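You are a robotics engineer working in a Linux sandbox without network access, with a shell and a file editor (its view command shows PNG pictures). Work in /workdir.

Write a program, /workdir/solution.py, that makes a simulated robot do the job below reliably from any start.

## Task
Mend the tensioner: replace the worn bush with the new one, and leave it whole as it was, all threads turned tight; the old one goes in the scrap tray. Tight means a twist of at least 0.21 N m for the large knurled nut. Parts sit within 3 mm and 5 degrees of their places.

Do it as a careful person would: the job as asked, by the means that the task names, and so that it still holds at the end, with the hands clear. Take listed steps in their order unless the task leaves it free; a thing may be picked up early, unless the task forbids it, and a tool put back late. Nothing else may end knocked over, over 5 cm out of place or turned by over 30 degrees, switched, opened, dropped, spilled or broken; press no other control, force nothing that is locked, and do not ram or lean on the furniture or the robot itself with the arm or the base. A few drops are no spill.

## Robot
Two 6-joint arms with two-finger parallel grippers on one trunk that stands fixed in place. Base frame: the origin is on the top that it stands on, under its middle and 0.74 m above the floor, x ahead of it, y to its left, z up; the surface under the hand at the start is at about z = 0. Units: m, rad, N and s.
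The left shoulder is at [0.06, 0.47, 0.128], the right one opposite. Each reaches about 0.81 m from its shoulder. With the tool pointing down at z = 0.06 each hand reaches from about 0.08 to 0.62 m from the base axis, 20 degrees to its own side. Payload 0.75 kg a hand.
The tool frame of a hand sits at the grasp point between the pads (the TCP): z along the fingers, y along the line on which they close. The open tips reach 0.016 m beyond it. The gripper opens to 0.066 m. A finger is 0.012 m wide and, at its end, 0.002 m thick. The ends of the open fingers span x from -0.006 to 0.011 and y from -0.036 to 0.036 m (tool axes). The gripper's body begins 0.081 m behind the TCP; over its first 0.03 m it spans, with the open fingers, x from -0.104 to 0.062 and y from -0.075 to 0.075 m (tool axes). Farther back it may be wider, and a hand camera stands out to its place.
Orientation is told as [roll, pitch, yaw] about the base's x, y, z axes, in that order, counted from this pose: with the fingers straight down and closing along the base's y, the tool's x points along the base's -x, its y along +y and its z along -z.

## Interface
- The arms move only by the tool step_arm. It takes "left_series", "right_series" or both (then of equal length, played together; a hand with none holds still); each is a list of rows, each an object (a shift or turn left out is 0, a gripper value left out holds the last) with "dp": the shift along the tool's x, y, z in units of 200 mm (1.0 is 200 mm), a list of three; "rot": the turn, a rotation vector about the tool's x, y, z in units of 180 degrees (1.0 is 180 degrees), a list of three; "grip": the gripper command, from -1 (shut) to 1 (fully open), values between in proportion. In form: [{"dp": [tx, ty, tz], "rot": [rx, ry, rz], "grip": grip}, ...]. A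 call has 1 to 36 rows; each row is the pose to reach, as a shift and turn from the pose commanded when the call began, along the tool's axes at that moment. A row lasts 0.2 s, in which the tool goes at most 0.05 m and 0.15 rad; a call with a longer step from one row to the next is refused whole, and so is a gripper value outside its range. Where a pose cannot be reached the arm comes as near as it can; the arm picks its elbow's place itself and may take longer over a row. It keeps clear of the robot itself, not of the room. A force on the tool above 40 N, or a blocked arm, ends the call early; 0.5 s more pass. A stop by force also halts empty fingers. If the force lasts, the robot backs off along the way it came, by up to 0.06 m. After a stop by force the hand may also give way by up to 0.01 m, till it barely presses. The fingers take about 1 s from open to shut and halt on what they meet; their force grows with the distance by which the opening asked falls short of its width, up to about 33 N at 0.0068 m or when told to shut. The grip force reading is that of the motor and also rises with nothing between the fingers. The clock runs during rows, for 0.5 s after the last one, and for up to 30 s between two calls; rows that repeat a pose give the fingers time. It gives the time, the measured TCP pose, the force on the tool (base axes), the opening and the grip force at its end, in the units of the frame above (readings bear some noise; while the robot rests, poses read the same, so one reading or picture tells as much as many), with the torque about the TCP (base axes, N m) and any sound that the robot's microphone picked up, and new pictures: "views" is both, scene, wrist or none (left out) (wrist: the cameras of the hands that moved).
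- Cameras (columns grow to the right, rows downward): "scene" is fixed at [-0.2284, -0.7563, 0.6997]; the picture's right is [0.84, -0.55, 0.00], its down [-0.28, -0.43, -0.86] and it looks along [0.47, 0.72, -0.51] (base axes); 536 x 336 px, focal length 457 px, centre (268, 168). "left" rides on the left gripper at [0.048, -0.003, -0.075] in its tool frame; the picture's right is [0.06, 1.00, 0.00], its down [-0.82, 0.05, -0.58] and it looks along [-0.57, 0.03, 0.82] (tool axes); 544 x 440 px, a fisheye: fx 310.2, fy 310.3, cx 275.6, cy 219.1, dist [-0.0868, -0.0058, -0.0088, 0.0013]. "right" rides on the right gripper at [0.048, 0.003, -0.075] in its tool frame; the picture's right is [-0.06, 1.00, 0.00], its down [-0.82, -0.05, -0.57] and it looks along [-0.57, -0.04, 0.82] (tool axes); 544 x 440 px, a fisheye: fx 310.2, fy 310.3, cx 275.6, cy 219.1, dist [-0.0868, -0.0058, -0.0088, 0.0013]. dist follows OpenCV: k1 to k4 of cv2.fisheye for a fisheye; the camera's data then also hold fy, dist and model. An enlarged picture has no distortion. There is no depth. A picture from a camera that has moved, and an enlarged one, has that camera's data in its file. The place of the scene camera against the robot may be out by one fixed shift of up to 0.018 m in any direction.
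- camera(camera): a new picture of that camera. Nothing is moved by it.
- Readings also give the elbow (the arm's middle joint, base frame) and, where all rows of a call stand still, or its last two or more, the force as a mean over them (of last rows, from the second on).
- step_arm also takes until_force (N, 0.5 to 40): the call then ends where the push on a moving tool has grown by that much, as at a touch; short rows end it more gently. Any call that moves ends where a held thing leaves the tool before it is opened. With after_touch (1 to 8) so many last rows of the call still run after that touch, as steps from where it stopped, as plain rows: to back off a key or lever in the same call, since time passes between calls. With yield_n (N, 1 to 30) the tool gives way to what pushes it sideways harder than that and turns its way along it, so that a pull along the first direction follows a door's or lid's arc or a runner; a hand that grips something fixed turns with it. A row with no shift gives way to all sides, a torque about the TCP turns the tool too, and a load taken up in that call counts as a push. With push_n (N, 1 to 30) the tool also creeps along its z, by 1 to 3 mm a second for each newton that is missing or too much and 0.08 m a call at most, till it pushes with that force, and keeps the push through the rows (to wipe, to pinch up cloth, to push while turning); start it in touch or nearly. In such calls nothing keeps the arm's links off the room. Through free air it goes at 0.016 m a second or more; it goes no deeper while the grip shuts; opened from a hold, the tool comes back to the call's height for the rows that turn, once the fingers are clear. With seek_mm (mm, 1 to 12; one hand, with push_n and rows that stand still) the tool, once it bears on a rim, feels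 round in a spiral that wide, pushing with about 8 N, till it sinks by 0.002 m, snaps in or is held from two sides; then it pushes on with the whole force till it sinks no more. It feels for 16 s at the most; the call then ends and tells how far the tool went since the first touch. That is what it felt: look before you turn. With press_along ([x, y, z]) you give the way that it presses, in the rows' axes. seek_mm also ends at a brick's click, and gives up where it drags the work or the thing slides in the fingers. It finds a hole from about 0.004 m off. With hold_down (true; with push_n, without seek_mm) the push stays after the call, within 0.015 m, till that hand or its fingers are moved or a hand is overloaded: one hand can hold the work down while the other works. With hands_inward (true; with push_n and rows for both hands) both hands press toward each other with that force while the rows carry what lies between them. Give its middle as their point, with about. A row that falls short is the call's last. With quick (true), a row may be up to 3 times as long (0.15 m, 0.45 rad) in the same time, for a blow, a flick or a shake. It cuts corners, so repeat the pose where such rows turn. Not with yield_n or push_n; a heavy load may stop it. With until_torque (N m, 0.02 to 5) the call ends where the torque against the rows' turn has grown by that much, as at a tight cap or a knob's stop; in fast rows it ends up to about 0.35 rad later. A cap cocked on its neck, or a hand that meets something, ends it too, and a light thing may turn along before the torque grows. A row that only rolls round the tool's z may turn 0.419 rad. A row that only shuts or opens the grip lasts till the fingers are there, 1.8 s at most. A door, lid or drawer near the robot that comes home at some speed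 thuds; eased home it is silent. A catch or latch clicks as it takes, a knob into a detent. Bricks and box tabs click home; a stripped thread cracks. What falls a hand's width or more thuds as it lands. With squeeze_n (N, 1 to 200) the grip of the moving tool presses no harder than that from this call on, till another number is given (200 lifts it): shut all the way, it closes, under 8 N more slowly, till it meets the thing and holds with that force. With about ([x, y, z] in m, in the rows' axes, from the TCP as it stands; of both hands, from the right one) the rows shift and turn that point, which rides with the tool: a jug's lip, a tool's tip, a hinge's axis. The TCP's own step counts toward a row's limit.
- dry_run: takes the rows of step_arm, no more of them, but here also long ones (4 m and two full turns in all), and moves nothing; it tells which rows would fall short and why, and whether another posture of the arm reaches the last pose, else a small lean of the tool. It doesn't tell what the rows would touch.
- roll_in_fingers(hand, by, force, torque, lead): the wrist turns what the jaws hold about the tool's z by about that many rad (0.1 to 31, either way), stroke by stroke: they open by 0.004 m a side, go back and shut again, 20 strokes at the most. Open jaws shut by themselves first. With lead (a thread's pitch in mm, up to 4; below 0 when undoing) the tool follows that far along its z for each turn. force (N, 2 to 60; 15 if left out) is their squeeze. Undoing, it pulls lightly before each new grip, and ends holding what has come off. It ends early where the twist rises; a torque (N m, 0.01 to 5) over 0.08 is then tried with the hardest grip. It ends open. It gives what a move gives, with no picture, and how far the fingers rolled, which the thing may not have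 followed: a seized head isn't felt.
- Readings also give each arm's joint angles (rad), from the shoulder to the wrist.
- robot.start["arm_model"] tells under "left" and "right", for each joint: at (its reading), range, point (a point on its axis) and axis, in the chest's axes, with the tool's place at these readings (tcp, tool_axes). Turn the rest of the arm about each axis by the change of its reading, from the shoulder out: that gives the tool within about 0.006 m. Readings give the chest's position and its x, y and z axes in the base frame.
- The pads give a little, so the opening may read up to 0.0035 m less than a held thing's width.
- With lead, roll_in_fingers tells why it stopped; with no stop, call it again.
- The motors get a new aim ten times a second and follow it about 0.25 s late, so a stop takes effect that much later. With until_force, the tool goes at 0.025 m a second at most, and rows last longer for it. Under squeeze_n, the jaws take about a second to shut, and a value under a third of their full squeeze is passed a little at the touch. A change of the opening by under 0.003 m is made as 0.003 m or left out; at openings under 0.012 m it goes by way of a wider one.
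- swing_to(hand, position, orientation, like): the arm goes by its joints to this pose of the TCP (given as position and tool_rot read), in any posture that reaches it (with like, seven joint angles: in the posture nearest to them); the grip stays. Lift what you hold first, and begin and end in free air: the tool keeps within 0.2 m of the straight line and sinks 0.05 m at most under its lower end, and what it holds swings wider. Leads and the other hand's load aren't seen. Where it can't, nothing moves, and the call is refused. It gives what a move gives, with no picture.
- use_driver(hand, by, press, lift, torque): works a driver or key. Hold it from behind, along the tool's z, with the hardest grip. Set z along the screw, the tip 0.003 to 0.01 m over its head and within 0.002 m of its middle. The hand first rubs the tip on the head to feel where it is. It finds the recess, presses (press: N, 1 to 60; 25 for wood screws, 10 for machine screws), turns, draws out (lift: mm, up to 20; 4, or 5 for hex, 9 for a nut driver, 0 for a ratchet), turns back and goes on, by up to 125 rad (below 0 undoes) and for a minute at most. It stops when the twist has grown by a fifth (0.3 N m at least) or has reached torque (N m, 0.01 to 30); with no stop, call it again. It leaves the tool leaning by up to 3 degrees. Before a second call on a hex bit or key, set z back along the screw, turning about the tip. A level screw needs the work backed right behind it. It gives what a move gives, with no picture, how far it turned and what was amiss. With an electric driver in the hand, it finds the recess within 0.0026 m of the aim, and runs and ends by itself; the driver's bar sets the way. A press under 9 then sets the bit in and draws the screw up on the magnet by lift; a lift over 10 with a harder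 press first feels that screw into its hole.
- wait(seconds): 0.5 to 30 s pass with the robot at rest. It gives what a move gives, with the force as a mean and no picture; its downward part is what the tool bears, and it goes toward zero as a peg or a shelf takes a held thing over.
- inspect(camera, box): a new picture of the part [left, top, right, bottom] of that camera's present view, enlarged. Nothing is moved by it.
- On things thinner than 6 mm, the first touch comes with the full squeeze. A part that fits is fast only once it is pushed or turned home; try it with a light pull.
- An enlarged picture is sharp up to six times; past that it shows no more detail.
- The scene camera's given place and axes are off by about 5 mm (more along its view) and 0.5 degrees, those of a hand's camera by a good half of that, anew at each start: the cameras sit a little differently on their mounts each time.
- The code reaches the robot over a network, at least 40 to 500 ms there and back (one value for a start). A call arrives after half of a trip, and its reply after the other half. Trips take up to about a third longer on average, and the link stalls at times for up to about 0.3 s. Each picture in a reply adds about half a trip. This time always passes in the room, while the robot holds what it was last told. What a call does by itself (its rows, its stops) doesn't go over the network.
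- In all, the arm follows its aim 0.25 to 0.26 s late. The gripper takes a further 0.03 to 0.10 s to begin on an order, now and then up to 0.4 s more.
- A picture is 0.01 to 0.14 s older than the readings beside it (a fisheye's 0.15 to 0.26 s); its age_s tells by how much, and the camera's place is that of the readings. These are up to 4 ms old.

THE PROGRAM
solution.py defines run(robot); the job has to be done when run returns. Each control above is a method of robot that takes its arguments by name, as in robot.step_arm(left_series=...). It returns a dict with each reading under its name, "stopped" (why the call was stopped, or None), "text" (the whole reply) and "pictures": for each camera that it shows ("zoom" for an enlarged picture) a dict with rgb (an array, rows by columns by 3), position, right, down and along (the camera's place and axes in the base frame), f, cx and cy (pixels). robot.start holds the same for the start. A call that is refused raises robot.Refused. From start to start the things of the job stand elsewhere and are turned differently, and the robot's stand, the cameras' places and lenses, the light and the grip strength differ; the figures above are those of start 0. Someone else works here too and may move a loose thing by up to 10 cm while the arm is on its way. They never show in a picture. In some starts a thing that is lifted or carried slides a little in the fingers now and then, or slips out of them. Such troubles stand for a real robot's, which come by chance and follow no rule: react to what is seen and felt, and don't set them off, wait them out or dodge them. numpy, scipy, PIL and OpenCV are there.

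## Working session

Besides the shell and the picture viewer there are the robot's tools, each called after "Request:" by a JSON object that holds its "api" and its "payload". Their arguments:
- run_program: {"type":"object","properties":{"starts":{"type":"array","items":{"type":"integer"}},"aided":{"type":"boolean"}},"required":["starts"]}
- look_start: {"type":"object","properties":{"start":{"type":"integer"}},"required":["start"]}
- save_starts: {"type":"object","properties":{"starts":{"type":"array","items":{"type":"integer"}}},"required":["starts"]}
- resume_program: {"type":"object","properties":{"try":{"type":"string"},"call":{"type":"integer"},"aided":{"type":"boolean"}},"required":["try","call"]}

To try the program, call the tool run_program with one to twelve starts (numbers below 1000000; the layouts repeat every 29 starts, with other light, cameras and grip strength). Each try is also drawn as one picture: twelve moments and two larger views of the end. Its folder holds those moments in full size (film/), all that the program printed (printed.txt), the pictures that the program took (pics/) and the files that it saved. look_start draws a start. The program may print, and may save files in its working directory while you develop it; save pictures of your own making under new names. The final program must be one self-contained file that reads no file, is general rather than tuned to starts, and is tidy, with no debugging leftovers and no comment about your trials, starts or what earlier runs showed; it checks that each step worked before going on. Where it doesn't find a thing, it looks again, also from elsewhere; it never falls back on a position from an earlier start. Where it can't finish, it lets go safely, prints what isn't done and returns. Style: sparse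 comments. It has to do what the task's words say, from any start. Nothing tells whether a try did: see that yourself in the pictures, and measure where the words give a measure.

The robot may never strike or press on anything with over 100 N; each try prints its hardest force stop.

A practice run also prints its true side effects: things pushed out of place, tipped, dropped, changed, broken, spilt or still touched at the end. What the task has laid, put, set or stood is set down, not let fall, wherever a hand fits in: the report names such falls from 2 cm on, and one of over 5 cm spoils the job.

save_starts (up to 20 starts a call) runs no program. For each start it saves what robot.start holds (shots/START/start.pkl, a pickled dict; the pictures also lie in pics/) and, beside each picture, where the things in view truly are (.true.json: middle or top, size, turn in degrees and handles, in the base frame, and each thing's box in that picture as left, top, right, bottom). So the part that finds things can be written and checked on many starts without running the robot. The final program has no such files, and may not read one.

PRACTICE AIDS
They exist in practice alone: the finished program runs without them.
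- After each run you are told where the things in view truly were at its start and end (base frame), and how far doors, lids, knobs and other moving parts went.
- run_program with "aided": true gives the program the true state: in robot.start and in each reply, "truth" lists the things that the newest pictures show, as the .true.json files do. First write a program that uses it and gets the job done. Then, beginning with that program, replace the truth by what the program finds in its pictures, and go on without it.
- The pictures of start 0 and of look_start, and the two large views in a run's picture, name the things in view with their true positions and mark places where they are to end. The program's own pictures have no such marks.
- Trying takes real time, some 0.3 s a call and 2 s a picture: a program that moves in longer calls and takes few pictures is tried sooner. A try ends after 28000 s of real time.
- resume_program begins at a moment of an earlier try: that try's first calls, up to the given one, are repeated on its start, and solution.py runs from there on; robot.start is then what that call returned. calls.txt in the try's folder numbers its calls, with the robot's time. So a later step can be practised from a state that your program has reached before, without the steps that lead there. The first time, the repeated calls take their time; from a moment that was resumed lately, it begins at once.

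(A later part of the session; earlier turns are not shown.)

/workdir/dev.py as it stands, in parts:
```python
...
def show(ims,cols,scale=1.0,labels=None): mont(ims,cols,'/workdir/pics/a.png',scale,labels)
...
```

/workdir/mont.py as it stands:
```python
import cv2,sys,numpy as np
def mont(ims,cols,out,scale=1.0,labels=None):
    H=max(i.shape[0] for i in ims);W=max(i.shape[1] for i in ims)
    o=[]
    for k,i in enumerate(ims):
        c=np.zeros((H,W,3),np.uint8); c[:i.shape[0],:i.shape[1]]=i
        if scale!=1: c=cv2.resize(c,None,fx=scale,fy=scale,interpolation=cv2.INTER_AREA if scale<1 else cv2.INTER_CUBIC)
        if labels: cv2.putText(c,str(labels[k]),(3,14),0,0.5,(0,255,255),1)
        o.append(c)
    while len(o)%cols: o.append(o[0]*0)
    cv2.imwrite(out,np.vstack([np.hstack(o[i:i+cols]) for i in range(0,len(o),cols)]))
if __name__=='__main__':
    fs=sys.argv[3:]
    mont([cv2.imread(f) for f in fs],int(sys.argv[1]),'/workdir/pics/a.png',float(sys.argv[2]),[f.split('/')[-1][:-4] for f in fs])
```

```bash
cd /workdir; for r in 029 030; do echo == $r; sed -n '/^import traceback/,$p' runs/${r}_start58/solution.py; grep -v '^   [PT] ' runs/${r}_start58/dbg.txt | cut -c1-140 | head -70; done
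```

```text
== 029
import traceback
def run(robot):
  J=begin(robot,'028_start58',227)
  try:
    arm,new=J.left,J.new
    J.put_on(new, JOURNAL_TOP, PULLEY_TOP - 2 * MM)
    R = J.stance(arm, new, J.site + UP * new.seat)
    RB.states[RB.n]=dump(J); dbg('===== placed',RB.n)
    dbg('FEEL', J.feel(0.022, new.level + new.height, R, 8))
    tip=lambda: (arm.p+arm.R@TIP-J.site)*1e3
    line=arm.p
    for i in range(8):
        arm.stroke(line,R,-2*MM,-10,0.3*(-1)**i); dbg('tw',tip())
    for i in range(6):
        arm.stroke(line,R,-2*MM,-14,0.3*(-1)**i); dbg('tw',tip())
  except Exception as e: dbg(traceback.format_exc()); print(repr(e))
  finally: RB.save()
 goto True [-0.5  -2.2   2.38] l #7 t333 p[ 69.4 135.9  60.8] w53.9 F[ 0.3 -9.1 -1.2] T[0.12 0.04 0.  ]
 close new bush True l #11 t336 p[ 69.4 139.2  45.3] w31.0 F[ 0.6 -1.9  0. ] T[-0.27 -0.03 -0.06]
  held [ 1.75  0.29 44.17] [-0.07  0.06 -0.  ] []
  held [ 1.52  0.18 44.47] [-0.11 -0.4  -0.  ] []
  held [ 2.19  0.19 44.41] [-0.12  0.94 -0.  ] []
    s-3 f-0 [ 0.09 -0.21 -2.03] foot60.0 [ 1.1 -1.7  2.5] 0.01
    s-3 f-0 [ 0.2  -0.52 -2.64] foot59.3 [-0.4  2.6 10.3] -0.01
    s-3 f-2 [ 0.26 -1.07 -2.27] foot59.7 [-0.5  0.1 16.5] -0.05
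    s-3 f-4 [-1.48 -1.86 -7.81] foot54.2 [-0.8 -0.4  3.5] -0.02
    s-1 f-1 [-1.55 -1.94 -9.55] foot52.4 [-0.2 -1.4  2.8] -0.05
    s-4 f-0 [-0.17 -0.2  -2.61] foot49.8 [-1.6  0.7  6.6] -0.01
    s-4 f-0 [-0.28 -0.18 -2.79] foot49.6 [-3.1  3.6  8.1] -0.07
    s-4 f-2 [-0.35 -0.85 -2.77] foot49.7 [-1.8  4.2 13.9] -0.01
    s-4 f-4 [-0.3  -0.91 -2.98] foot49.4 [-3.1  8.  15.3] -0.05
    s-4 f-6 [-0.28 -1.3  -3.86] foot48.6 [-2.   3.9 20.7] 0.0
===== placed 40
 goto True [ 2.38  0.68 -0.78] l #41 t365 p[163.   77.5 102.1] w48.1 F[-1.5  8.3 -1.5] T[-0.25  0.    0.02]
    s-3 f-0 [-0.35 -0.44 -1.86]  [-0.8  0.4  1.8] 0.0
    s-3 f-0 [-0.16 -0.35 -3.31]  [-0.3  0.5  3.1] -0.03
    s-3 f-2 [-0.3  -0.06 -4.74]  [ 1.1 -2.7  7.9] -0.03
    s-3 f-4 [-0.35 -0.08 -4.52]  [ 1.8 -3.6 15.3] 0.05
    s-3 f-6 [-0.32 -0.2  -7.33]  [ 1.1  0.3 10.5] 0.05
    s-3 f-6 [-0.34  0.07 -8.68]  [ 0.4  0.  13.5] -0.04
    s-3 f-8 [-0.21 -0.13 -8.74]  [ 0.  -2.1 18.6] 0.03
FEEL 0.07674271030725194
    s-2 f-10 [ 0.39 -0.1  -2.73]  [ 1.7 -4.2 14. ] -0.02
tw [-0.11 -0.88 74.02]
    s-2 f-10 [-2.41  1.52 -3.92]  [-1.7  0.9 20.5] 0.22
tw [-1.26  1.36 72.87]
    s-2 f-10 [-1.14  0.49 -5.91]  [ 0.2 -1.4 13.2] -0.07
tw [-1.74 -0.2  70.87]
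    s-2 f-10 [-2.35  3.22 -7.48]  [-2.6  4.5 17. ] 0.22
tw [-1.31  3.19 69.34]
    s-2 f-10 [-1.46  0.44 -7.73]  [ 2.1 -3.  14.7] -0.1
tw [-2.12 -0.25 69.06]
    s-2 f-10 [-2.42  3.9  -9.03]  [-0.6  1.7 18.1] 0.19
tw [-1.38  3.9  67.8 ]
    s-2 f-10 [-1.5   0.77 -9.48]  [ 0.7 -1.9 14.4] -0.02
tw [-2.16  0.05 67.31]
    s-2 f-10 [ -1.79   4.53 -10.23]  [-0.4  3.1 23.3] 0.2
tw [-0.75  4.51 66.59]
    s-2 f-14 [ -0.83   0.93 -10.84]  [ 1.5 -4.9 18.9] -0.1
tw [-1.49  0.21 65.94]
    s-2 f-14 [ -1.41   4.03 -14.74]  [-1.   2.7 19. ] 0.19
tw [-0.37  3.99 62.08]
    s-2 f-14 [ -1.39   0.71 -16.64]  [ 3.1 -5.9 16.1] -0.11
tw [-2.11  0.05 60.16]
    s-2 f-14 [ -1.68   3.86 -18.04]  [-0.4  0.2 26.1] 0.18
tw [-0.69  3.85 58.78]
    s-2 f-14 [ -0.34   0.84 -18.02]  [ 3.3 -4.4 21.4] -0.14
tw [-1.02  0.15 58.78]
    s-2 f-14 [ -1.03   3.43 -17.99]  [-0.6  4.8 27.8] 0.26
tw [-0.02  3.32 58.81]
SAVE 64
== 030
import traceback
def run(robot):
  J=begin(robot,'028_start58',378)
  try:
    arm,nut,(low,high)=J.left,J.nut,J.sweep(); dbg(low,high)
    R=tool(high); J.approach(R,(0.125,0.112))
    for i in range(12):
        J.grip_on_spindle(nut,R,6)
        dbg('grip',RB.last['left_grasp_force'])
        arm.stroke(arm.p,R,-1*MM)
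        q=arm.q[5]
        stop=arm.roll(high-low,until_torque=0.1)
        turned=abs(arm.q[5]-q); nut.level=max(nut.seat,nut.level-PITCH*turned/2/np.pi); dbg('turned',turned,nut.level,RB.last.get('heard'))
        if stop: break
        J.let_go(arm); arm.roll(low-high)
    RB.states[RB.n]=dump(J); dbg('===== seated',RB.n)
  except Exception as e: dbg(traceback.format_exc()); print(repr(e))
  finally: RB.save()
-4.035250440717183 1.3647495592828167
 goto True [1.76 1.25 0.33] l #2 t482 p[156.7  78.6 125.3] w48.1 F[-0.4  3.1  1.3] T[-0.13  0.01 -0.03]
 close nut True l #9 t489 p[155.7  81.1  96. ] w31.6 F[ 0.7 -0.7  0.2] T[-0.25 -0.08 -0.05]
grip 5.1
    s-1 f0 [ 0.08 -0.06 -1.2 ] foot76.8 [ 1.7 -5.7  6.9] 0.04
 roll5.40 None l #11 t494 p[155.3  79.9  94.2] w31.6 F[ 1.  -5.6  2.3] T[0.19 0.13 0.09] lag-3
turned 5.398274786683906 0.07671125682529636 None
 roll-5.40 None l #14 t500 p[154.7  81.   93.3] w47.6 F[-1.1 -0.2 -3.2] T[-0.22 -0.01 -0.02] lag7
 close nut True l #18 t506 p[155.9  80.2  93.8] w31.6 F[-1.5  6.6  0.6] T[-0.21  0.11 -0.01]
grip 6.9
    s-1 f0 [-0.2   0.04 -0.09] foot76.6 [ 1.  -2.7  2.8] 0.0
 roll5.40 None l #20 t513 p[154.9  80.1  92.7] w31.6 F[0.3 1.5 4.1] T[-0.03  0.07  0.08] lag-10
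turned 5.384739002238993 0.07542574508109728 None
 roll-5.40 None l #23 t519 p[154.8  79.1  95. ] w47.6 F[ 1.4 -2.5 -0.2] T[0.14 0.1  0.01] lag7
 close nut True l #26 t523 p[155.6  80.4  93.7] w31.9 F[ 1.6 -5.5 -1.3] T[0.02 0.07 0.02]
grip 5.8
    s-1 f0 [-0.16 -0.14 -0.57] foot74.9 [-0.4 -2.1  6.8] -0.03
 roll5.40 None l #28 t530 p[155.1  80.1  91.3] w31.6 F[-0.9 -0.7  4.8] T[ 0.23 -0.01  0.05] lag-1
turned 5.393425740232402 0.0741381595309617 None
 roll-5.40 None l #31 t536 p[155.6  80.5  91.5] w47.6 F[ 0.2 -1.1 -0.1] T[0.16 0.04 0.  ] lag13
 close nut True l #34 t540 p[155.6  79.8  91.2] w31.6 F[-1.8  8.5 -0.4] T[-0.28 -0.05 -0.01]
grip 6.7
    s-1 f0 [-0.28 -0.22 -1.58] foot72.6 [ 0.7 -2.1  2.9] -0.03
 roll5.40 None l #36 t547 p[155.7  78.9  88.7] w31.6 F[ 0.5 -2.6  2.1] T[-0.09 -0.06  0.02] lag-5
turned 5.393519776921985 0.07285055153122015 None
 roll-5.40 None l #39 t553 p[156.6  79.4  89.1] w48.4 F[ 0.7 -6.2  0.4] T[0.23 0.09 0.05] lag4
 close nut True l #41 t556 p[155.3  80.4  90.5] w31.6 F[  2.  -11.4   0.1] T[0.17 0.01 0.01]
grip 6.7
    s-1 f0 [ 0.29 -0.43 -0.84] foot72.0 [0.1 1.7 5.6] 0.02
 roll5.40 None l #43 t562 p[156.2  78.8  88.5] w31.6 F[ 0.9 -1.9 -0.2] T[-0.32  0.03  0.04] lag-10
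turned 5.38588817587135 0.07156476544202497 None
 roll-5.40 None l #46 t568 p[156.1  79.2  88.5] w47.6 F[ 0.  -5.   0.3] T[ 0.24 -0.03 -0.04] lag5
 close nut True l #48 t571 p[155.8  80.2  88.7] w31.6 F[-1.   7.1 -0.7] T[-0.27 -0.06  0.01]
grip 7.1
    s-1 f0 [-0.39 -0.03 -0.07] foot71.5 [ 0.1 -2.   7.5] 0.02
 roll5.40 None l #50 t575 p[154.9  79.9  87.2] w31.6 F[ 0.2 -0.7  5.3] T[0.04 0.12 0.11] lag-9
turned 5.392895011115261 0.07027730659413305 None
 roll-5.40 None l #53 t581 p[155.4  80.6  87.3] w47.6 F[ 0.4 -2.2 -2.2] T[-0.15 -0.01  0.03] lag-2
 close nut True l #55 t585 p[155.7  81.   88. ] w31.6 F[-1.1  4.6 -0.7] T[-0.27 -0.12 -0.04]
grip 6.4
    s-1 f0 [-0.05 -0.05 -0.36] foot69.9 [ 2.1 -5.4  3.5] -0.01
 roll5.40 None l #57 t590 p[155.3  79.6  86.6] w31.6 F[ 2.4 -6.7  3. ] T[ 0.07 -0.01  0.04] lag-4
turned 5.3948686245813136 0.07 None
 roll-5.40 None l #60 t596 p[154.6  80.3  86.6] w47.6 F[ 0.1 -1.1 -1.4] T[-0.15 -0.06 -0.02] lag7
 close nut True l #64 t601 p[155.7  80.3  87.6] w31.3 F[-1.7  5.7  3. ] T[-0.03  0.08  0.05]
grip 8.7
    s-1 f0 [ 0.01 -0.14 -1.12] foot68.9 [-0.4  0.6  2.5] -0.01
STOP 66 stopped in row 14 (left hand): the torque grew by the amount asked; the commanded pose is now the measured one
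 roll5.40 stopped in row 14 (left hand): the torque grew by the amount asked; the commanded pose is now the measured one l #66 t608 p[162.7 
turned 4.581757982112049 0.07 None
===== seated 66
SAVE 66
```

```bash
cd /workdir; for r in 031 032 033; do echo == $r; sed -n '/^import traceback/,$p' runs/${r}_start58/solution.py; grep -v '^   [PT] ' runs/${r}_start58/dbg.txt | cut -c1-140 | paste - - | cut -c1-200 | head -45; done; cat runs/033_start58/printed.txt | tail -20
```

```text
== 031
import traceback
def run(robot):
  J=begin(robot,'030_start58',66)
  try:
    arm,nut,(low,high)=J.left,J.nut,J.sweep(); R=tool(high)
    arm.held=None; arm.aim=arm.q+SAG
    J.grip_on_spindle(nut,R,4)
    arm.roll(3.2,until_torque=0.1)
    for i in range(16):
        q=arm.q[5]
        stop=arm.roll(0.12,0.04); dbg('turned %.3f'%abs(arm.q[5]-q),RB.last['left_grasp_force'],RB.last.get('heard'))
  except Exception as e: dbg(traceback.format_exc()); print(repr(e))
  finally: RB.save()
 close nut True l #4 t602 p[155.8  80.   88.7] w31.6 F[-0.1 -4.3  1.1] T[0.24 0.19 0.03]	 roll3.20 None l #5 t604 p[155.4  79.4  88.6] w31.6 F[ 0.7 -0.5  0.5] T[-0.3   0.06  0.07] lag-6
 roll0.12 None l #6 t606 p[155.7  80.   88.8] w31.9 F[-0.1 -2.6  0.2] T[ 0.02 -0.09  0.01] lag-8	turned 0.118 4.7 None
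 roll0.12 None l #7 t607 p[155.7  80.3  88.7] w31.9 F[ 1.2 -4.8  3.3] T[0.27 0.2  0.12] lag-11	turned 0.117 4.6 None
 roll0.12 None l #8 t609 p[156.2  80.2  88.6] w31.9 F[ 1.4 -4.5  2.2] T[0.24 0.23 0.12] lag-14	turned 0.117 4.4 None
 roll0.12 None l #9 t610 p[156.2  80.2  88.6] w31.9 F[0.  1.3 1. ] T[-0.24 -0.09  0.01] lag-3	turned 0.131 4.2 None
 roll0.12 None l #10 t612 p[156.5  80.3  88.6] w31.9 F[-0.5  1.1  0.1] T[-0.26 -0.12  0.01] lag-10	turned 0.114 5.1 None
 roll0.12 None l #11 t613 p[157.1  80.8  88.6] w31.6 F[ 1.8 -5.2  1.4] T[0.24 0.16 0.09] lag-14	turned 0.115 4.0 None
 roll0.12 None l #12 t614 p[158.3  81.2  88.6] w31.6 F[ 1.3 -0.2 -0.3] T[-0.03 -0.08  0.04] lag-7	turned 0.127 3.9 None
 roll0.12 None l #13 t616 p[159.3  81.2  88.5] w31.3 F[ 1.5  1.1 -0.3] T[-0.08 -0.09  0.  ] lag-6	turned 0.121 3.7 None
 roll0.12 None l #14 t617 p[160.7  81.3  88.6] w31.0 F[ 1.6 -2.8 -0.8] T[0.17 0.06 0.11] lag-5	turned 0.122 2.0 None
 roll0.12 None l #15 t619 p[162.7  81.5  88.6] w31.0 F[ 3.5 -4.3 -1.2] T[0.19 0.1  0.1 ] lag-9	turned 0.115 2.0 None
 roll0.12 None l #16 t620 p[163.6  81.1  88.6] w31.3 F[ 3.6 -7.9 -0.8] T[0.18 0.08 0.14] lag-15	turned 0.114 2.4 None
 roll0.12 None l #17 t622 p[164.7  80.4  89.2] w31.6 F[ 4.  -3.8 -4.7] T[ 0.2  -0.08  0.12] lag-14	turned 0.121 3.7 None
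 roll0.12 None l #18 t623 p[164.7  79.7  90.1] w31.6 F[ 2.9 -4.  -5. ] T[-0.01 -0.02  0.17] lag-20	turned 0.113 4.3 None
 roll0.12 None l #19 t624 p[164.4  78.4  90.4] w31.6 F[  4.7 -10.1  -2.6] T[ 0.15 -0.03  0.15] lag-19	turned 0.121 3.9 None
 roll0.12 None l #20 t626 p[163.7  77.1  90.6] w31.3 F[ 3.1 -8.7 -0.2] T[ 0.19 -0.03  0.12] lag-16	turned 0.123 3.0 None
 roll0.12 None l #21 t627 p[159.3  77.   90.6] w31.3 F[ 1.6 -1.9 -0.7] T[-0.36  0.01  0.08] lag-15	turned 0.121 2.1 None
SAVE 21	
== 032
import traceback
def run(robot):
  J=begin(robot,'030_start58',66)
  try:
    arm,nut,(low,high)=J.left,J.nut,J.sweep(); R=tool(high)
    arm.held=None; arm.aim=arm.q+SAG
    J.grip_on_spindle(nut,R)
    arm.roll(3.3,until_torque=0.2); q=arm.q[5]
    for i in range(14):
        stop=arm.roll(0.04,0.04); dbg('turned %.3f'%abs(arm.q[5]-q),RB.last['left_grasp_force'],RB.last.get('heard'))
    for i in range(30):
        stop=arm.roll(0.03,0.04); dbg('turned %.3f'%abs(arm.q[5]-q),RB.last['left_grasp_force'],RB.last.get('heard'))
  except Exception as e: dbg(traceback.format_exc()); print(repr(e))
  finally: RB.save()
 goto True [-2.23 -0.36  0.17] l #3 t600 p[153.4  80.   87.5] w47.6 F[ 0.8 -6.   0.9] T[0.03 0.09 0.05]	 close nut True l #4 t601 p[155.3  80.7  87.6] w30.7 F[-0.1 -1.8 -1. ] T[-0.09 -0.12 -0.01]
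 roll3.30 None l #5 t603 p[155.2  78.3  87.1] w30.7 F[ 0.3 -3.8 -1.2] T[-0.37  0.04  0.11] lag-4	 roll0.04 None l #6 t604 p[155.1  78.4  86.9] w30.7 F[ 1.3 -3.8 -1.4] T[-0.34  0.05  0.12] lag-7
turned 0.037 33.2 None	 roll0.04 None l #7 t606 p[155.2  78.4  87. ] w30.7 F[ 0.5 -2.5 -0.5] T[-0.35  0.06  0.06] lag-7
turned 0.077 32.7 None	 roll0.04 None l #8 t606 p[155.1  78.2  86.6] w30.7 F[ 0.1 -2.5 -0.7] T[-0.4   0.04  0.12] lag-11
turned 0.113 33.1 None	 roll0.04 None l #9 t608 p[155.1  78.4  86.5] w30.7 F[ 0.5 -2.8 -1.2] T[-0.36  0.08  0.08] lag-10
turned 0.154 33.3 None	 roll0.04 None l #10 t608 p[155.   78.6  86.6] w30.7 F[ 0.9 -6.5 -0.2] T[-0.31  0.01  0.08] lag-7
turned 0.197 33.6 None	 roll0.04 None l #11 t610 p[155.   78.5  86.7] w30.7 F[ 0.9 -3.7 -0.9] T[-0.4   0.01  0.09] lag-8
turned 0.236 33.0 None	 roll0.04 None l #12 t610 p[154.9  78.5  86.6] w30.7 F[-0.1 -3.3 -0.4] T[-0.44  0.03  0.12] lag-11
turned 0.273 33.5 None	 roll0.04 None l #13 t612 p[155.2  78.3  86.8] w30.7 F[ 1.2 -3.4 -1.1] T[-0.38  0.13  0.11] lag-6
turned 0.318 32.5 None	 roll0.04 None l #14 t613 p[155.1  78.5  86.9] w30.7 F[-0.1 -3.1 -0.7] T[-0.45  0.    0.09] lag-8
turned 0.356 33.2 None	 roll0.04 None l #15 t614 p[155.1  78.5  86.9] w30.7 F[ 0.8 -4.3 -0.5] T[-0.31  0.    0.07] lag-9
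turned 0.395 33.3 None	 roll0.04 None l #16 t615 p[155.1  78.6  86.7] w30.7 F[-0.2 -4.1 -0.5] T[-0.31  0.01  0.09] lag-9
turned 0.435 32.8 None	 roll0.04 None l #17 t616 p[154.6  78.5  86.7] w30.7 F[ 0.5 -7.6  0.5] T[-0.21  0.04  0.08] lag-8
turned 0.476 32.6 None	 roll0.04 None l #18 t617 p[154.7  78.5  86.8] w30.7 F[-0.6 -3.5 -2.9] T[-0.47 -0.09  0.09] lag-6
turned 0.518 32.8 None	 roll0.04 None l #19 t618 p[154.7  78.5  86.8] w30.7 F[-0.7 -0.4 -3.9] T[-0.59 -0.11  0.09] lag-7
turned 0.557 33.4 None	 roll0.03 None l #20 t619 p[154.6  78.6  86.7] w30.7 F[ 0.3 -5.  -0.2] T[-0.25 -0.25  0.04] lag-2
turned 0.592 33.2 None	 roll0.03 None l #21 t620 p[154.6  78.5  86.7] w30.7 F[-0.9 -4.4  0. ] T[-0.33 -0.26  0.03] lag-3
turned 0.621 33.6 None	 roll0.03 None l #22 t621 p[154.6  78.5  86.8] w30.7 F[-0.2 -4.1 -0.4] T[-0.3  -0.25  0.06] lag-3
turned 0.651 33.0 None	 roll0.03 None l #23 t622 p[154.8  78.7  86.6] w30.7 F[-0.3 -4.  -0.7] T[-0.28 -0.2   0.02] lag-4
turned 0.680 33.1 None	 roll0.03 None l #24 t623 p[154.8  78.6  86.7] w30.7 F[ 0.9 -8.1  0. ] T[-0.05 -0.13 -0.01] lag0
turned 0.714 32.3 None	 roll0.03 None l #25 t624 p[154.9  78.7  86.7] w30.7 F[-0.5 -8.2  0. ] T[ 0.02 -0.16  0.05] lag-0
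turned 0.744 32.9 None	 roll0.03 None l #26 t625 p[154.3  78.9  86.5] w30.7 F[  2.3 -10.1  -0.4] T[ 0.09 -0.16  0.05] lag-1
turned 0.773 33.2 None	 roll0.03 None l #27 t626 p[154.7  79.   86.5] w30.7 F[ 0.9 -7.7  0.4] T[-0.02 -0.15  0.08] lag-3
turned 0.801 33.5 None	 roll0.03 None l #28 t627 p[154.6  79.   86.5] w30.7 F[-0.7 -7.4  0.8] T[-0.16 -0.19  0.06] lag-3
turned 0.831 33.0 None	 roll0.03 None l #29 t628 p[154.6  79.   86.6] w30.7 F[ 0.8 -7.   0.1] T[-0.2  -0.22  0.  ] lag-4
turned 0.860 33.2 None	 roll0.03 None l #30 t629 p[154.7  79.1  86.5] w30.7 F[-0.9 -4.2 -0.1] T[-0.36 -0.26  0.07] lag0
turned 0.894 33.3 None	 roll0.03 None l #31 t630 p[154.7  79.   86.6] w30.7 F[ 0.8 -7.4  0. ] T[-0.14 -0.17  0.  ] lag1
turned 0.925 32.9 None	 roll0.03 None l #32 t631 p[154.5  79.1  86.4] w30.7 F[ 0.2 -8.  -0.2] T[-0.13 -0.2   0.05] lag-1
turned 0.953 33.2 None	 roll0.03 None l #33 t632 p[154.5  79.   86.5] w30.7 F[-0.1 -4.8 -0.9] T[-0.36 -0.19  0.01] lag-3
turned 0.981 32.4 None	 roll0.03 None l #34 t633 p[154.5  79.   86.5] w30.7 F[ 0.5 -7.4  0.1] T[-0.22 -0.14  0.03] lag-5
turned 1.009 33.0 None	 roll0.03 None l #35 t634 p[154.5  79.1  86.4] w30.7 F[  2.1 -11.1  -0.3] T[ 0.   -0.09  0.06] lag-0
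turned 1.044 32.8 None	 roll0.03 None l #36 t635 p[154.8  79.1  86.5] w30.7 F[ 0.6 -7.3  0.5] T[-0.07 -0.13  0.06] lag-1
turned 1.073 32.4 None	 roll0.03 None l #37 t636 p[154.4  79.2  86.8] w30.7 F[ 0.9 -7.8  0.2] T[-0.1  -0.12  0.05] lag1
turned 1.105 32.7 None	 roll0.03 None l #38 t637 p[154.2  79.5  86.7] w30.7 F[ 0.3 -7.3  0.4] T[-0.03 -0.15  0.04] lag2
turned 1.136 32.4 None	 roll0.03 None l #39 t638 p[154.7  79.6  86.7] w30.7 F[ 0.4 -7.9  0.5] T[-0.02 -0.11  0.03] lag4
turned 1.168 32.8 None	 roll0.03 None l #40 t639 p[154.5  79.6  86.6] w30.7 F[ 0.1 -4.8 -1. ] T[-0.35  0.15  0.14] lag-9
turned 1.185 33.2 None	 roll0.03 None l #41 t640 p[154.2  79.5  86.7] w30.7 F[-0.6 -4.7 -0.3] T[ 0.   -0.08  0.02] lag3
turned 1.227 33.5 None	 roll0.03 None l #42 t641 p[154.7  79.7  86.6] w30.7 F[ 1.3 -9.2  0.1] T[-0.05 -0.11  0.04] lag3
turned 1.257 33.1 None	 roll0.03 None l #43 t642 p[154.6  79.7  86.6] w30.7 F[ 1.  -8.2  0.5] T[-0.07  0.24  0.09] lag-12
turned 1.272 33.0 None	 roll0.03 None l #44 t643 p[154.4  79.5  86.7] w30.7 F[ 1.2 -4.3  0. ] T[-0.27 -0.15  0.02] lag-5
turned 1.309 32.8 None	 roll0.03 None l #45 t644 p[154.5  79.6  86.6] w30.7 F[ 0.3 -5.3 -0.5] T[-0.3  -0.16  0.01] lag2
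turned 1.346 32.7 None	 roll0.03 None l #46 t645 p[154.6  79.7  86.5] w30.7 F[ 0.6 -6.7 -0.7] T[-0.14 -0.14  0.01] lag-2
turned 1.372 33.2 None	 roll0.03 None l #47 t646 p[154.7  79.6  86.6] w30.7 F[ 0.8 -9.3  1.2] T[0.3  0.17 0.15] lag-9
turned 1.395 33.7 None	 roll0.03 None l #48 t647 p[154.6  79.8  86.2] w30.7 F[ 0.1 -5.2  0. ] T[ 0.06 -0.12  0.04] lag-1
turned 1.433 32.9 None	 roll0.03 None l #49 t648 p[154.7  79.8  86.2] w30.7 F[ 0.  -4.2 -0.2] T[ 0.03 -0.12  0.06] lag0
== 033
import traceback
def run(robot):
  J=begin(robot,'030_start58',66)
  try:
    arm,nut,(low,high)=J.left,J.nut,J.sweep(); R=tool(high)
    arm.held=None; arm.aim=arm.q+SAG
    arm.grip(0.048); arm.roll(-4.7)
    J.grip_on_spindle(nut,R)
    q=arm.q[5]; step=0.07; n=0
    for i in range(70):
        stop=arm.roll(step,0.07); dbg('turned %.3f'%abs(arm.q[5]-q),RB.last['left_grasp_force'],RB.last.get('heard'))
        if abs(arm.torque[2])>0.18: step=0.04; n+=1
        if n>22: break
  except Exception as e: dbg(traceback.format_exc()); print(repr(e))
  finally: RB.save()
 roll-4.70 None l #2 t653 p[156.8  82.1  86.5] w47.6 F[ 0.3 -1.3  0.3] T[ 0.16  0.03 -0.02] lag3	 goto True [ 0.28 -1.16  4.91] l #5 t656 p[155.9  79.2  92.3] w47.6 F[  1.3 -10.8   0.6] T[ 0.31 -0.02 
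 close nut True l #6 t657 p[155.5  79.3  92.3] w30.7 F[ 0.3 -6.3 -1.1] T[ 0.17 -0.01 -0.01]	 roll0.07 None l #7 t658 p[155.5  79.3  92.2] w30.7 F[ 0.3 -2.4 -0.2] T[ 0.05 -0.09  0.01] lag-6
turned 0.067 32.7 None	 roll0.07 None l #8 t660 p[155.3  79.2  92.2] w30.7 F[  2.3 -12.1   0.8] T[0.38 0.28 0.03] lag-15
turned 0.128 33.3 None	 roll0.07 None l #9 t660 p[155.6  79.3  92.2] w30.7 F[ 2.3 -7.5 -0.2] T[0.2  0.46 0.08] lag-17
turned 0.196 33.0 None	 roll0.07 None l #10 t662 p[155.6  79.3  92.2] w30.7 F[ 2.9 -8.1 -1.2] T[0.23 0.41 0.13] lag-17
turned 0.266 33.0 None	 roll0.07 None l #11 t662 p[155.5  79.3  92.2] w30.7 F[ 2.  -9.2 -1. ] T[0.26 0.4  0.16] lag-18
turned 0.335 33.2 None	 roll0.07 None l #12 t664 p[155.4  79.6  92. ] w30.7 F[ 2.8 -7.9 -3.2] T[0.13 0.35 0.12] lag-23
turned 0.400 33.0 None	 roll0.07 None l #13 t665 p[155.1  79.6  92. ] w30.7 F[ 1.9 -8.7 -4.3] T[0.12 0.33 0.11] lag-23
turned 0.470 33.2 None	 roll0.07 None l #14 t666 p[155.1  79.6  92. ] w30.7 F[ 0.3 -6.3 -0.8] T[0.1  0.29 0.04] lag-15
turned 0.548 32.6 None	 roll0.07 None l #15 t667 p[155.4  79.6  92. ] w30.7 F[ 0.2 -0.9 -8.4] T[-0.29  0.   -0.01] lag-12
turned 0.620 33.0 None	 roll0.07 None l #16 t668 p[155.   79.4  92.3] w30.7 F[ 0.6 -5.3 -4.2] T[-0.01  0.23  0.1 ] lag-20
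turned 0.683 33.1 None	 roll0.07 None l #17 t669 p[155.1  79.5  92.3] w30.7 F[ 1.4 -5.5 -3.2] T[0.   0.24 0.13] lag-13
turned 0.760 33.1 None	 roll0.07 None l #18 t670 p[155.1  79.5  92.2] w30.7 F[ 1.2 -4.9 -3.1] T[-0.05  0.23  0.11] lag-17
turned 0.826 32.9 None	 roll0.07 None l #19 t671 p[155.1  79.8  92.1] w30.7 F[ 0.4 -2.3 -5.2] T[-0.25 -0.15  0.01] lag-10
turned 0.903 33.0 None	 roll0.07 None l #20 t672 p[155.2  79.5  92.2] w30.7 F[ 1.1 -4.7 -1.3] T[0.11 0.23 0.11] lag-16
turned 0.967 32.9 None	 roll0.07 None l #21 t673 p[155.1  79.8  92. ] w30.7 F[-0.5 -4.  -4.4] T[-0.2  -0.12  0.05] lag-11
turned 1.042 33.1 None	 roll0.07 None l #22 t674 p[155.   79.4  92.2] w30.7 F[ 0.5 -4.7 -4.8] T[-0.06  0.15  0.11] lag-20
turned 1.103 32.9 None	 roll0.07 None l #23 t675 p[155.1  79.6  92.1] w30.7 F[ 0.6 -3.7 -8.4] T[-0.25 -0.16  0.  ] lag-9
turned 1.184 33.0 None	 roll0.07 None l #24 t676 p[155.2  79.5  92.2] w30.7 F[ 0.4 -4.9 -3.5] T[-0.03  0.12  0.21] lag-25
turned 1.238 33.0 None	 roll0.04 None l #25 t677 p[155.2  79.5  92.2] w30.7 F[ 0.3 -4.8 -6.4] T[-0.23 -0.12  0.15] lag-27
turned 1.276 33.2 None	 roll0.04 None l #26 t678 p[155.1  79.7  92.3] w30.7 F[ 0.7 -4.  -5.5] T[-0.2   0.09  0.24] lag-37
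turned 1.306 32.5 None	 roll0.04 None l #27 t679 p[155.1  79.8  92.3] w30.7 F[ 1.4 -4.1 -4.5] T[-0.16  0.08  0.35] lag-41
turned 1.342 33.3 None	 roll0.04 None l #28 t680 p[155.3  79.8  92.4] w30.7 F[-1.  -1.5 -5.5] T[-0.28  0.03  0.31] lag-40
turned 1.382 32.2 None	 roll0.04 None l #29 t681 p[156.   79.8  92.4] w30.7 F[ 0.3 -6.2 -4.8] T[0.05 0.1  0.35] lag-44
turned 1.419 33.0 None	 roll0.04 None l #30 t682 p[155.6  79.8  92.4] w31.0 F[ 0.  -3.6 -5.4] T[-0.34 -0.06  0.28] lag-40
turned 1.463 33.6 None	 roll0.04 None l #31 t683 p[155.4  79.9  92.5] w31.0 F[ 1.1 -7.5 -0.1] T[-0.18  0.1   0.34] lag-52
turned 1.491 32.9 None	 roll0.04 None l #32 t684 p[154.8  79.8  92.4] w31.0 F[-0.8 -7.7  0.3] T[-0.2  -0.02  0.38] lag-47
turned 1.536 33.0 None	 roll0.04 None l #33 t685 p[154.2  79.7  92.3] w31.0 F[-1.1 -5.1 -0.9] T[-0.16  0.01  0.41] lag-54
turned 1.569 32.4 None	 roll0.04 None l #34 t686 p[154.   79.8  92.2] w31.0 F[-1.5 -4.2 -0.4] T[-0.28 -0.03  0.42] lag-57
turned 1.606 33.0 None	 roll0.04 None l #35 t687 p[153.1  79.9  92.2] w30.7 F[-1.8 -3.7  0.2] T[-0.2  -0.02  0.4 ] lag-48
turned 1.655 32.9 None	 roll0.04 None l #36 t688 p[152.6  80.6  92.3] w30.7 F[-2.6 -0.8 -3.7] T[-0.46  0.    0.23] lag-31
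turned 1.712 32.8 None	 roll0.04 None l #37 t689 p[152.   80.7  92.3] w30.7 F[-2.4 -1.9 -1.3] T[-0.19 -0.08  0.28] lag-34
turned 1.749 33.0 None	 roll0.04 None l #38 t690 p[151.8  80.9  92.3] w30.7 F[-0.9 -5.9  0.2] T[0.22 0.02 0.38] lag-49
turned 1.774 33.4 None	 roll0.04 None l #39 t691 p[151.4  81.2  92.3] w30.7 F[-2.3 -2.2  0.2] T[-0.06  0.06  0.36] lag-49
turned 1.814 33.0 None	 roll0.04 None l #40 t692 p[151.   82.2  92.1] w30.2 F[-2.4 -0.3  0.1] T[ 0.   -0.03  0.17] lag-23
turned 1.880 33.2 None	 roll0.04 None l #41 t693 p[150.5  82.2  92.2] w29.9 F[-3.5  5.6  0. ] T[-0.29 -0.02  0.26] lag-33
turned 1.910 33.0 None	 roll0.04 None l #42 t694 p[150.2  82.7  92.1] w29.9 F[-3.9  2.9  0.1] T[-0.22 -0.01  0.27] lag-38
turned 1.945 33.2 None	 roll0.04 None l #43 t695 p[149.4  83.5  92. ] w29.3 F[-2.3 -0.8  1.4] T[-0.08  0.12  0.17] lag-26
turned 1.997 33.1 None	 roll0.04 None l #44 t696 p[149.1  84.1  92. ] w29.0 F[-3.8  2.9  2.2] T[ 0.11 -0.05  0.19] lag-29
turned 2.034 32.8 None	 roll0.04 None l #45 t697 p[149.2  84.4  91.9] w28.7 F[-5.3  4.8  0.7] T[ 0.   -0.04  0.25] lag-33
turned 2.070 32.8 None	 roll0.04 None l #46 t698 p[148.5  85.   91.9] w28.1 F[-4.6  7.6  1.2] T[-0.09  0.1   0.15] lag-20
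turned 2.123 32.8 None	 roll0.04 None l #47 t699 p[148.4  85.7  91.8] w27.5 F[-5.5 12.5 -0.2] T[-0.15  0.06  0.05] lag-17
turned 2.166 33.0 None	 roll0.04 None l #48 t700 p[148.2  86.4  91.9] w27.0 F[-5.1  7.4  4.8] T[ 0.25 -0.01  0.25] lag-29
turned 2.194 33.5 None	 roll0.04 None l #49 t701 p[148.2  86.8  91.9] w26.7 F[-5.2  6.4  5.3] T[0.22 0.02 0.32] lag-39
turned 2.223 33.4 None	 roll0.04 None l #50 t702 p[148.   87.5  92. ] w26.4 F[-4.8  8.6  1.4] T[0.11 0.01 0.27] lag-41
Dropped(<<run_path>.Arm object at 0x7f249cfbcd70>)
```

```bash
cd /workdir; for r in 028_start54 028_start47 026_start43; do echo == $r; grep -v '^   [PT] ' runs/$r/dbg.txt | cut -c1-150 | grep -B7 -m1 -E 'Traceback' ; tail -3 runs/$r/calls.txt | cut -c1-250; done; python3 - <<'E'
import pickle,glob
for r in sorted(glob.glob('runs/02[678]_*')):
    L=pickle.load(open(r+'/log.pkl','rb'))
    print(r,max(x[2].get('left_grasp_force',0) for x in L),max(x[2].get('right_grasp_force',0) for x in L),[ (i,x[2]['heard']) for i,x in enumerate(L) if x[2].get('heard')][:4])
E
```

```text
== 028_start54
    s4 f0 [ 0.29 -0.78  4.96] foot83.8 [ 0.   0.  -5.7] -0.02
    s4 f0 [-0.19  0.04  8.43] foot87.2 [ 2.6 -4.  -5.2] -0.02
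    s6 f0 [-0.56  0.9   4.7 ] foot92.0 [ 1.4 -1.1 -5.8] 0.02
    s2 f0 [-0.5   0.84  5.66] foot92.9 [-0.2 -1.2 -6.2] 0.0
    s1 f2 [-0.12  0.    8.18] foot95.4 [-0.3  0.6 -6.3] 0.01
  held [-0.3   0.3  16.83] [ 0.01 -0.01 -0.  ] []
STOP 72 stopped in row 13 (left hand): the held thing left the tool; the commanded pose is now the measured one
Traceback (most recent call last):
70 122.6 s step_arm
71 122.7 s inspect
72 126.3 s step_arm
== 028_start47
 goto True [ 2.5  -0.16 -0.14] r #129 t191 p[249.7  21.3  85. ] w65.9 F[-0.7 -0.5 -5.4] T[ 0.    0.03 -0.12]
 beside -15
 goto True [ 2.75  0.05 -0.43] l #141 t206 p[264.4  92.1 109.2] w47.7 F[ 0.  -0.9  2.7] T[ 0.25  0.05 -0.02]
 close worn bush True l #148 t213 p[261.5  92.5  68.1] w30.7 F[ 1.8 -5.4 -0.3] T[0.25 0.24 0.03]
    s2 f6 [-0.52 -0.13  0.53] foot26.5 [ 1.6 -2.2 -8.3] -0.2
    s2 f8 [ 0.05 -0.4   2.75] foot28.8 [  4.2  -8.3 -10.1] 0.13
STOP 151 stopped in row 7 (left hand): the held thing left the tool; the commanded pose is now the measured one
Traceback (most recent call last):
149 214.1 s step_arm
150 216.3 s step_arm
151 218.9 s step_arm
== 026_start43
172 277.1 s step_arm
173 282.0 s step_arm
174 284.8 s step_arm
runs/026_start43 33.8 33.2 [(173, 'thud')]
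runs/027_start14 33.5 0.2 []
runs/027_start35 33.7 33.3 []
runs/027_start47 33.8 0.2 []
runs/027_start58 33.7 0.2 []
runs/028_start35 33.9 0.2 []
runs/028_start47 33.7 33.5 []
runs/028_start53 33.9 33.5 []
runs/028_start54 33.4 0.2 [(72, 'thud')]
runs/028_start57 33.8 33.5 []
runs/028_start58 33.8 33.4 []
```

```bash
cd /workdir; ls runs/028_start54/film; python3 - <<'E'
from dev import *
ims=[cv2.imread(sorted(glob.glob(f'runs/{r}/film/*'))[-1]) for r in ('028_start54','026_start43')]
print([i.shape for i in ims])
show(ims,2,1.0)
E
```

```text
00_0s.png
01_13s.png
02_26s.png
03_38s.png
04_49s.png
05_60s.png
06_67s.png
07_78s.png
08_92s.png
09_106s.png
10_119s.png
11_126s.png
[(400, 640, 3), (400, 640, 3)]
```

View /workdir/pics/a.png

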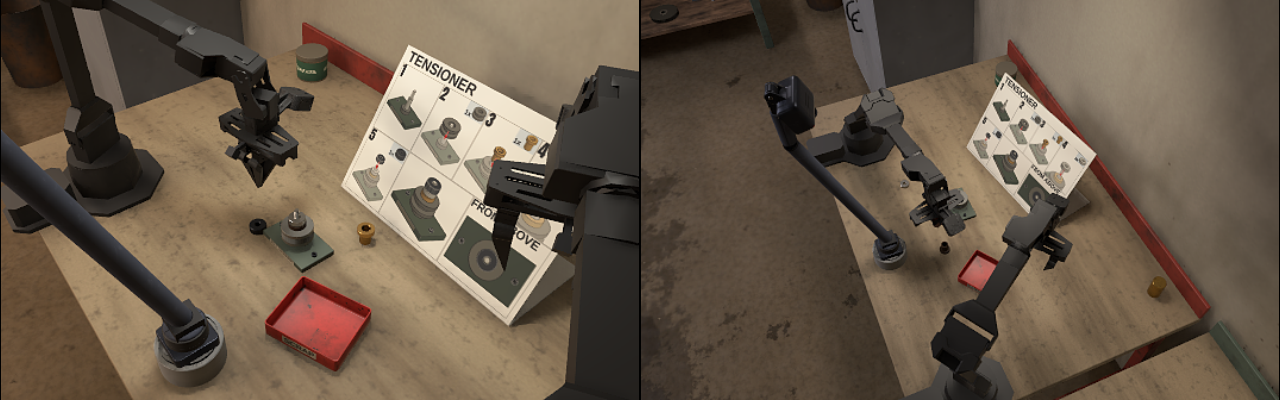

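```bash
cd /workdir; python3 - <<'E'
from dev import *
a=cv2.imread('runs/028_start54/film/11_126s.png')[180:280,220:350]; b=cv2.imread(sorted(glob.glob('runs/026_start43/film/*'))[-1])[200:300,250:380]
show([cv2.resize(np.clip(x*1.6,0,255).astype('u1'),None,fx=4,fy=4,interpolation=cv2.INTER_CUBIC) for x in (a,b)],2,1.0)
E
grep -v '^   [PT] ' runs/026_start43/dbg.txt | tail -12 | cut -c1-200; python3 - <<'E'
import pickle
L=pickle.load(open('/workdir/runs/028_start54/log.pkl','rb'))
print(L[72][2]['text'][:900])
E
```

```text
    s6 f0 [-1.03  1.06 10.71] foot66.8 [ 1.  -2.4 -5.3] -0.02
    s6 f2 [-0.61  0.42 17.09] foot73.2 [-0.2 -2.9 -6.2] -0.03
    s6 f2 [-0.63  0.48 23.44] foot79.5 [ 1.1 -2.5 -5.9] 0.02
    s6 f2 [-0.6   0.22 29.08] foot85.2 [ 0.1 -2.1 -5.7] -0.04
    s6 f2 [-0.77  0.55 35.1 ] foot91.2 [ 0.4 -2.7 -5. ] -0.02
    s3 f2 [-0.4   0.03 38.87] foot94.9 [ 1.6 -4.7 -3.6] -0.05
 goto True [-0.25 -0.46 -2.23] l #163 t262 p[256.9  84.8 143.1] w30.8 F[ 1.  -2.5 -4.5] T[-0.15 -0.14 -0.03]
  held [ 0.85  0.22 40.46] [ 0.01 -1.88  0.  ] [('n bush', [0.26, 0.09, 0.121], -87.0, 3)]
 goto True [ 0.27 -0.41 -2.85] r #168 t269 p[247.1  45.5  57.8] w66.0 F[ 3.3  8.6 -6.4] T[-0.2   0.12 -0.01]
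===== scrap_bush call 172 t 277.1
STOP 173 stopped in row 19 (left hand): the held thing left the tool; the commanded pose is now the measured one
 goto False [-0.01 -1.59  6.11] l #174 t285 p[135.1 -53.8 149.4] w0.0 F[-1.8  8.2 -1.5] T[ 0.06 -0.06  0.03]
time_s: 126.3
left_position: [0.228, 0.1494, 0.1299]
left_tool_rot: [-0.026, 0.019, 0.145]
left_wrist_force: [0.9, -1.1, 1.0]
left_torque: [0.07, 0.02, 0.01]
left_gripper_width: 0.0
left_grasp_force: 25.6
left_joint angles: [1.073, 0.047, 0.0, 1.847, 0.028, 1.229, 1.208]
left_elbow: [0.0949, 0.4049, 0.4252]
right_position: [0.2778, -0.3203, 0.3037]
right_tool_rot: [0.023, -0.031, 0.599]
right_wrist_force: [-0.3, 0.9, 0.5]
right_torque: [0.0, 0.0, 0.02]
right_gripper_width: 0.066
right_grasp_force: 0.1
right_joint angles: [0.585, -0.305, 0.0, 1.637, 0.023, 1.78, -0.01]
right_elbow: [0.0319, -0.488, 0.4319]
left joints allow a turn about the tool's z of: [4.189, -1.745]
chest position: [-0.0001, -0.0001, 0.1278]
chest axes: [[1.0, 0.0, 0.0], [0.0, 1.0, 0.0], [0.0, 0.0, 1.0]]
heard: thud
stopped in row 13 (left hand): the held thing left the tool; the commanded pose is now the measured one
```

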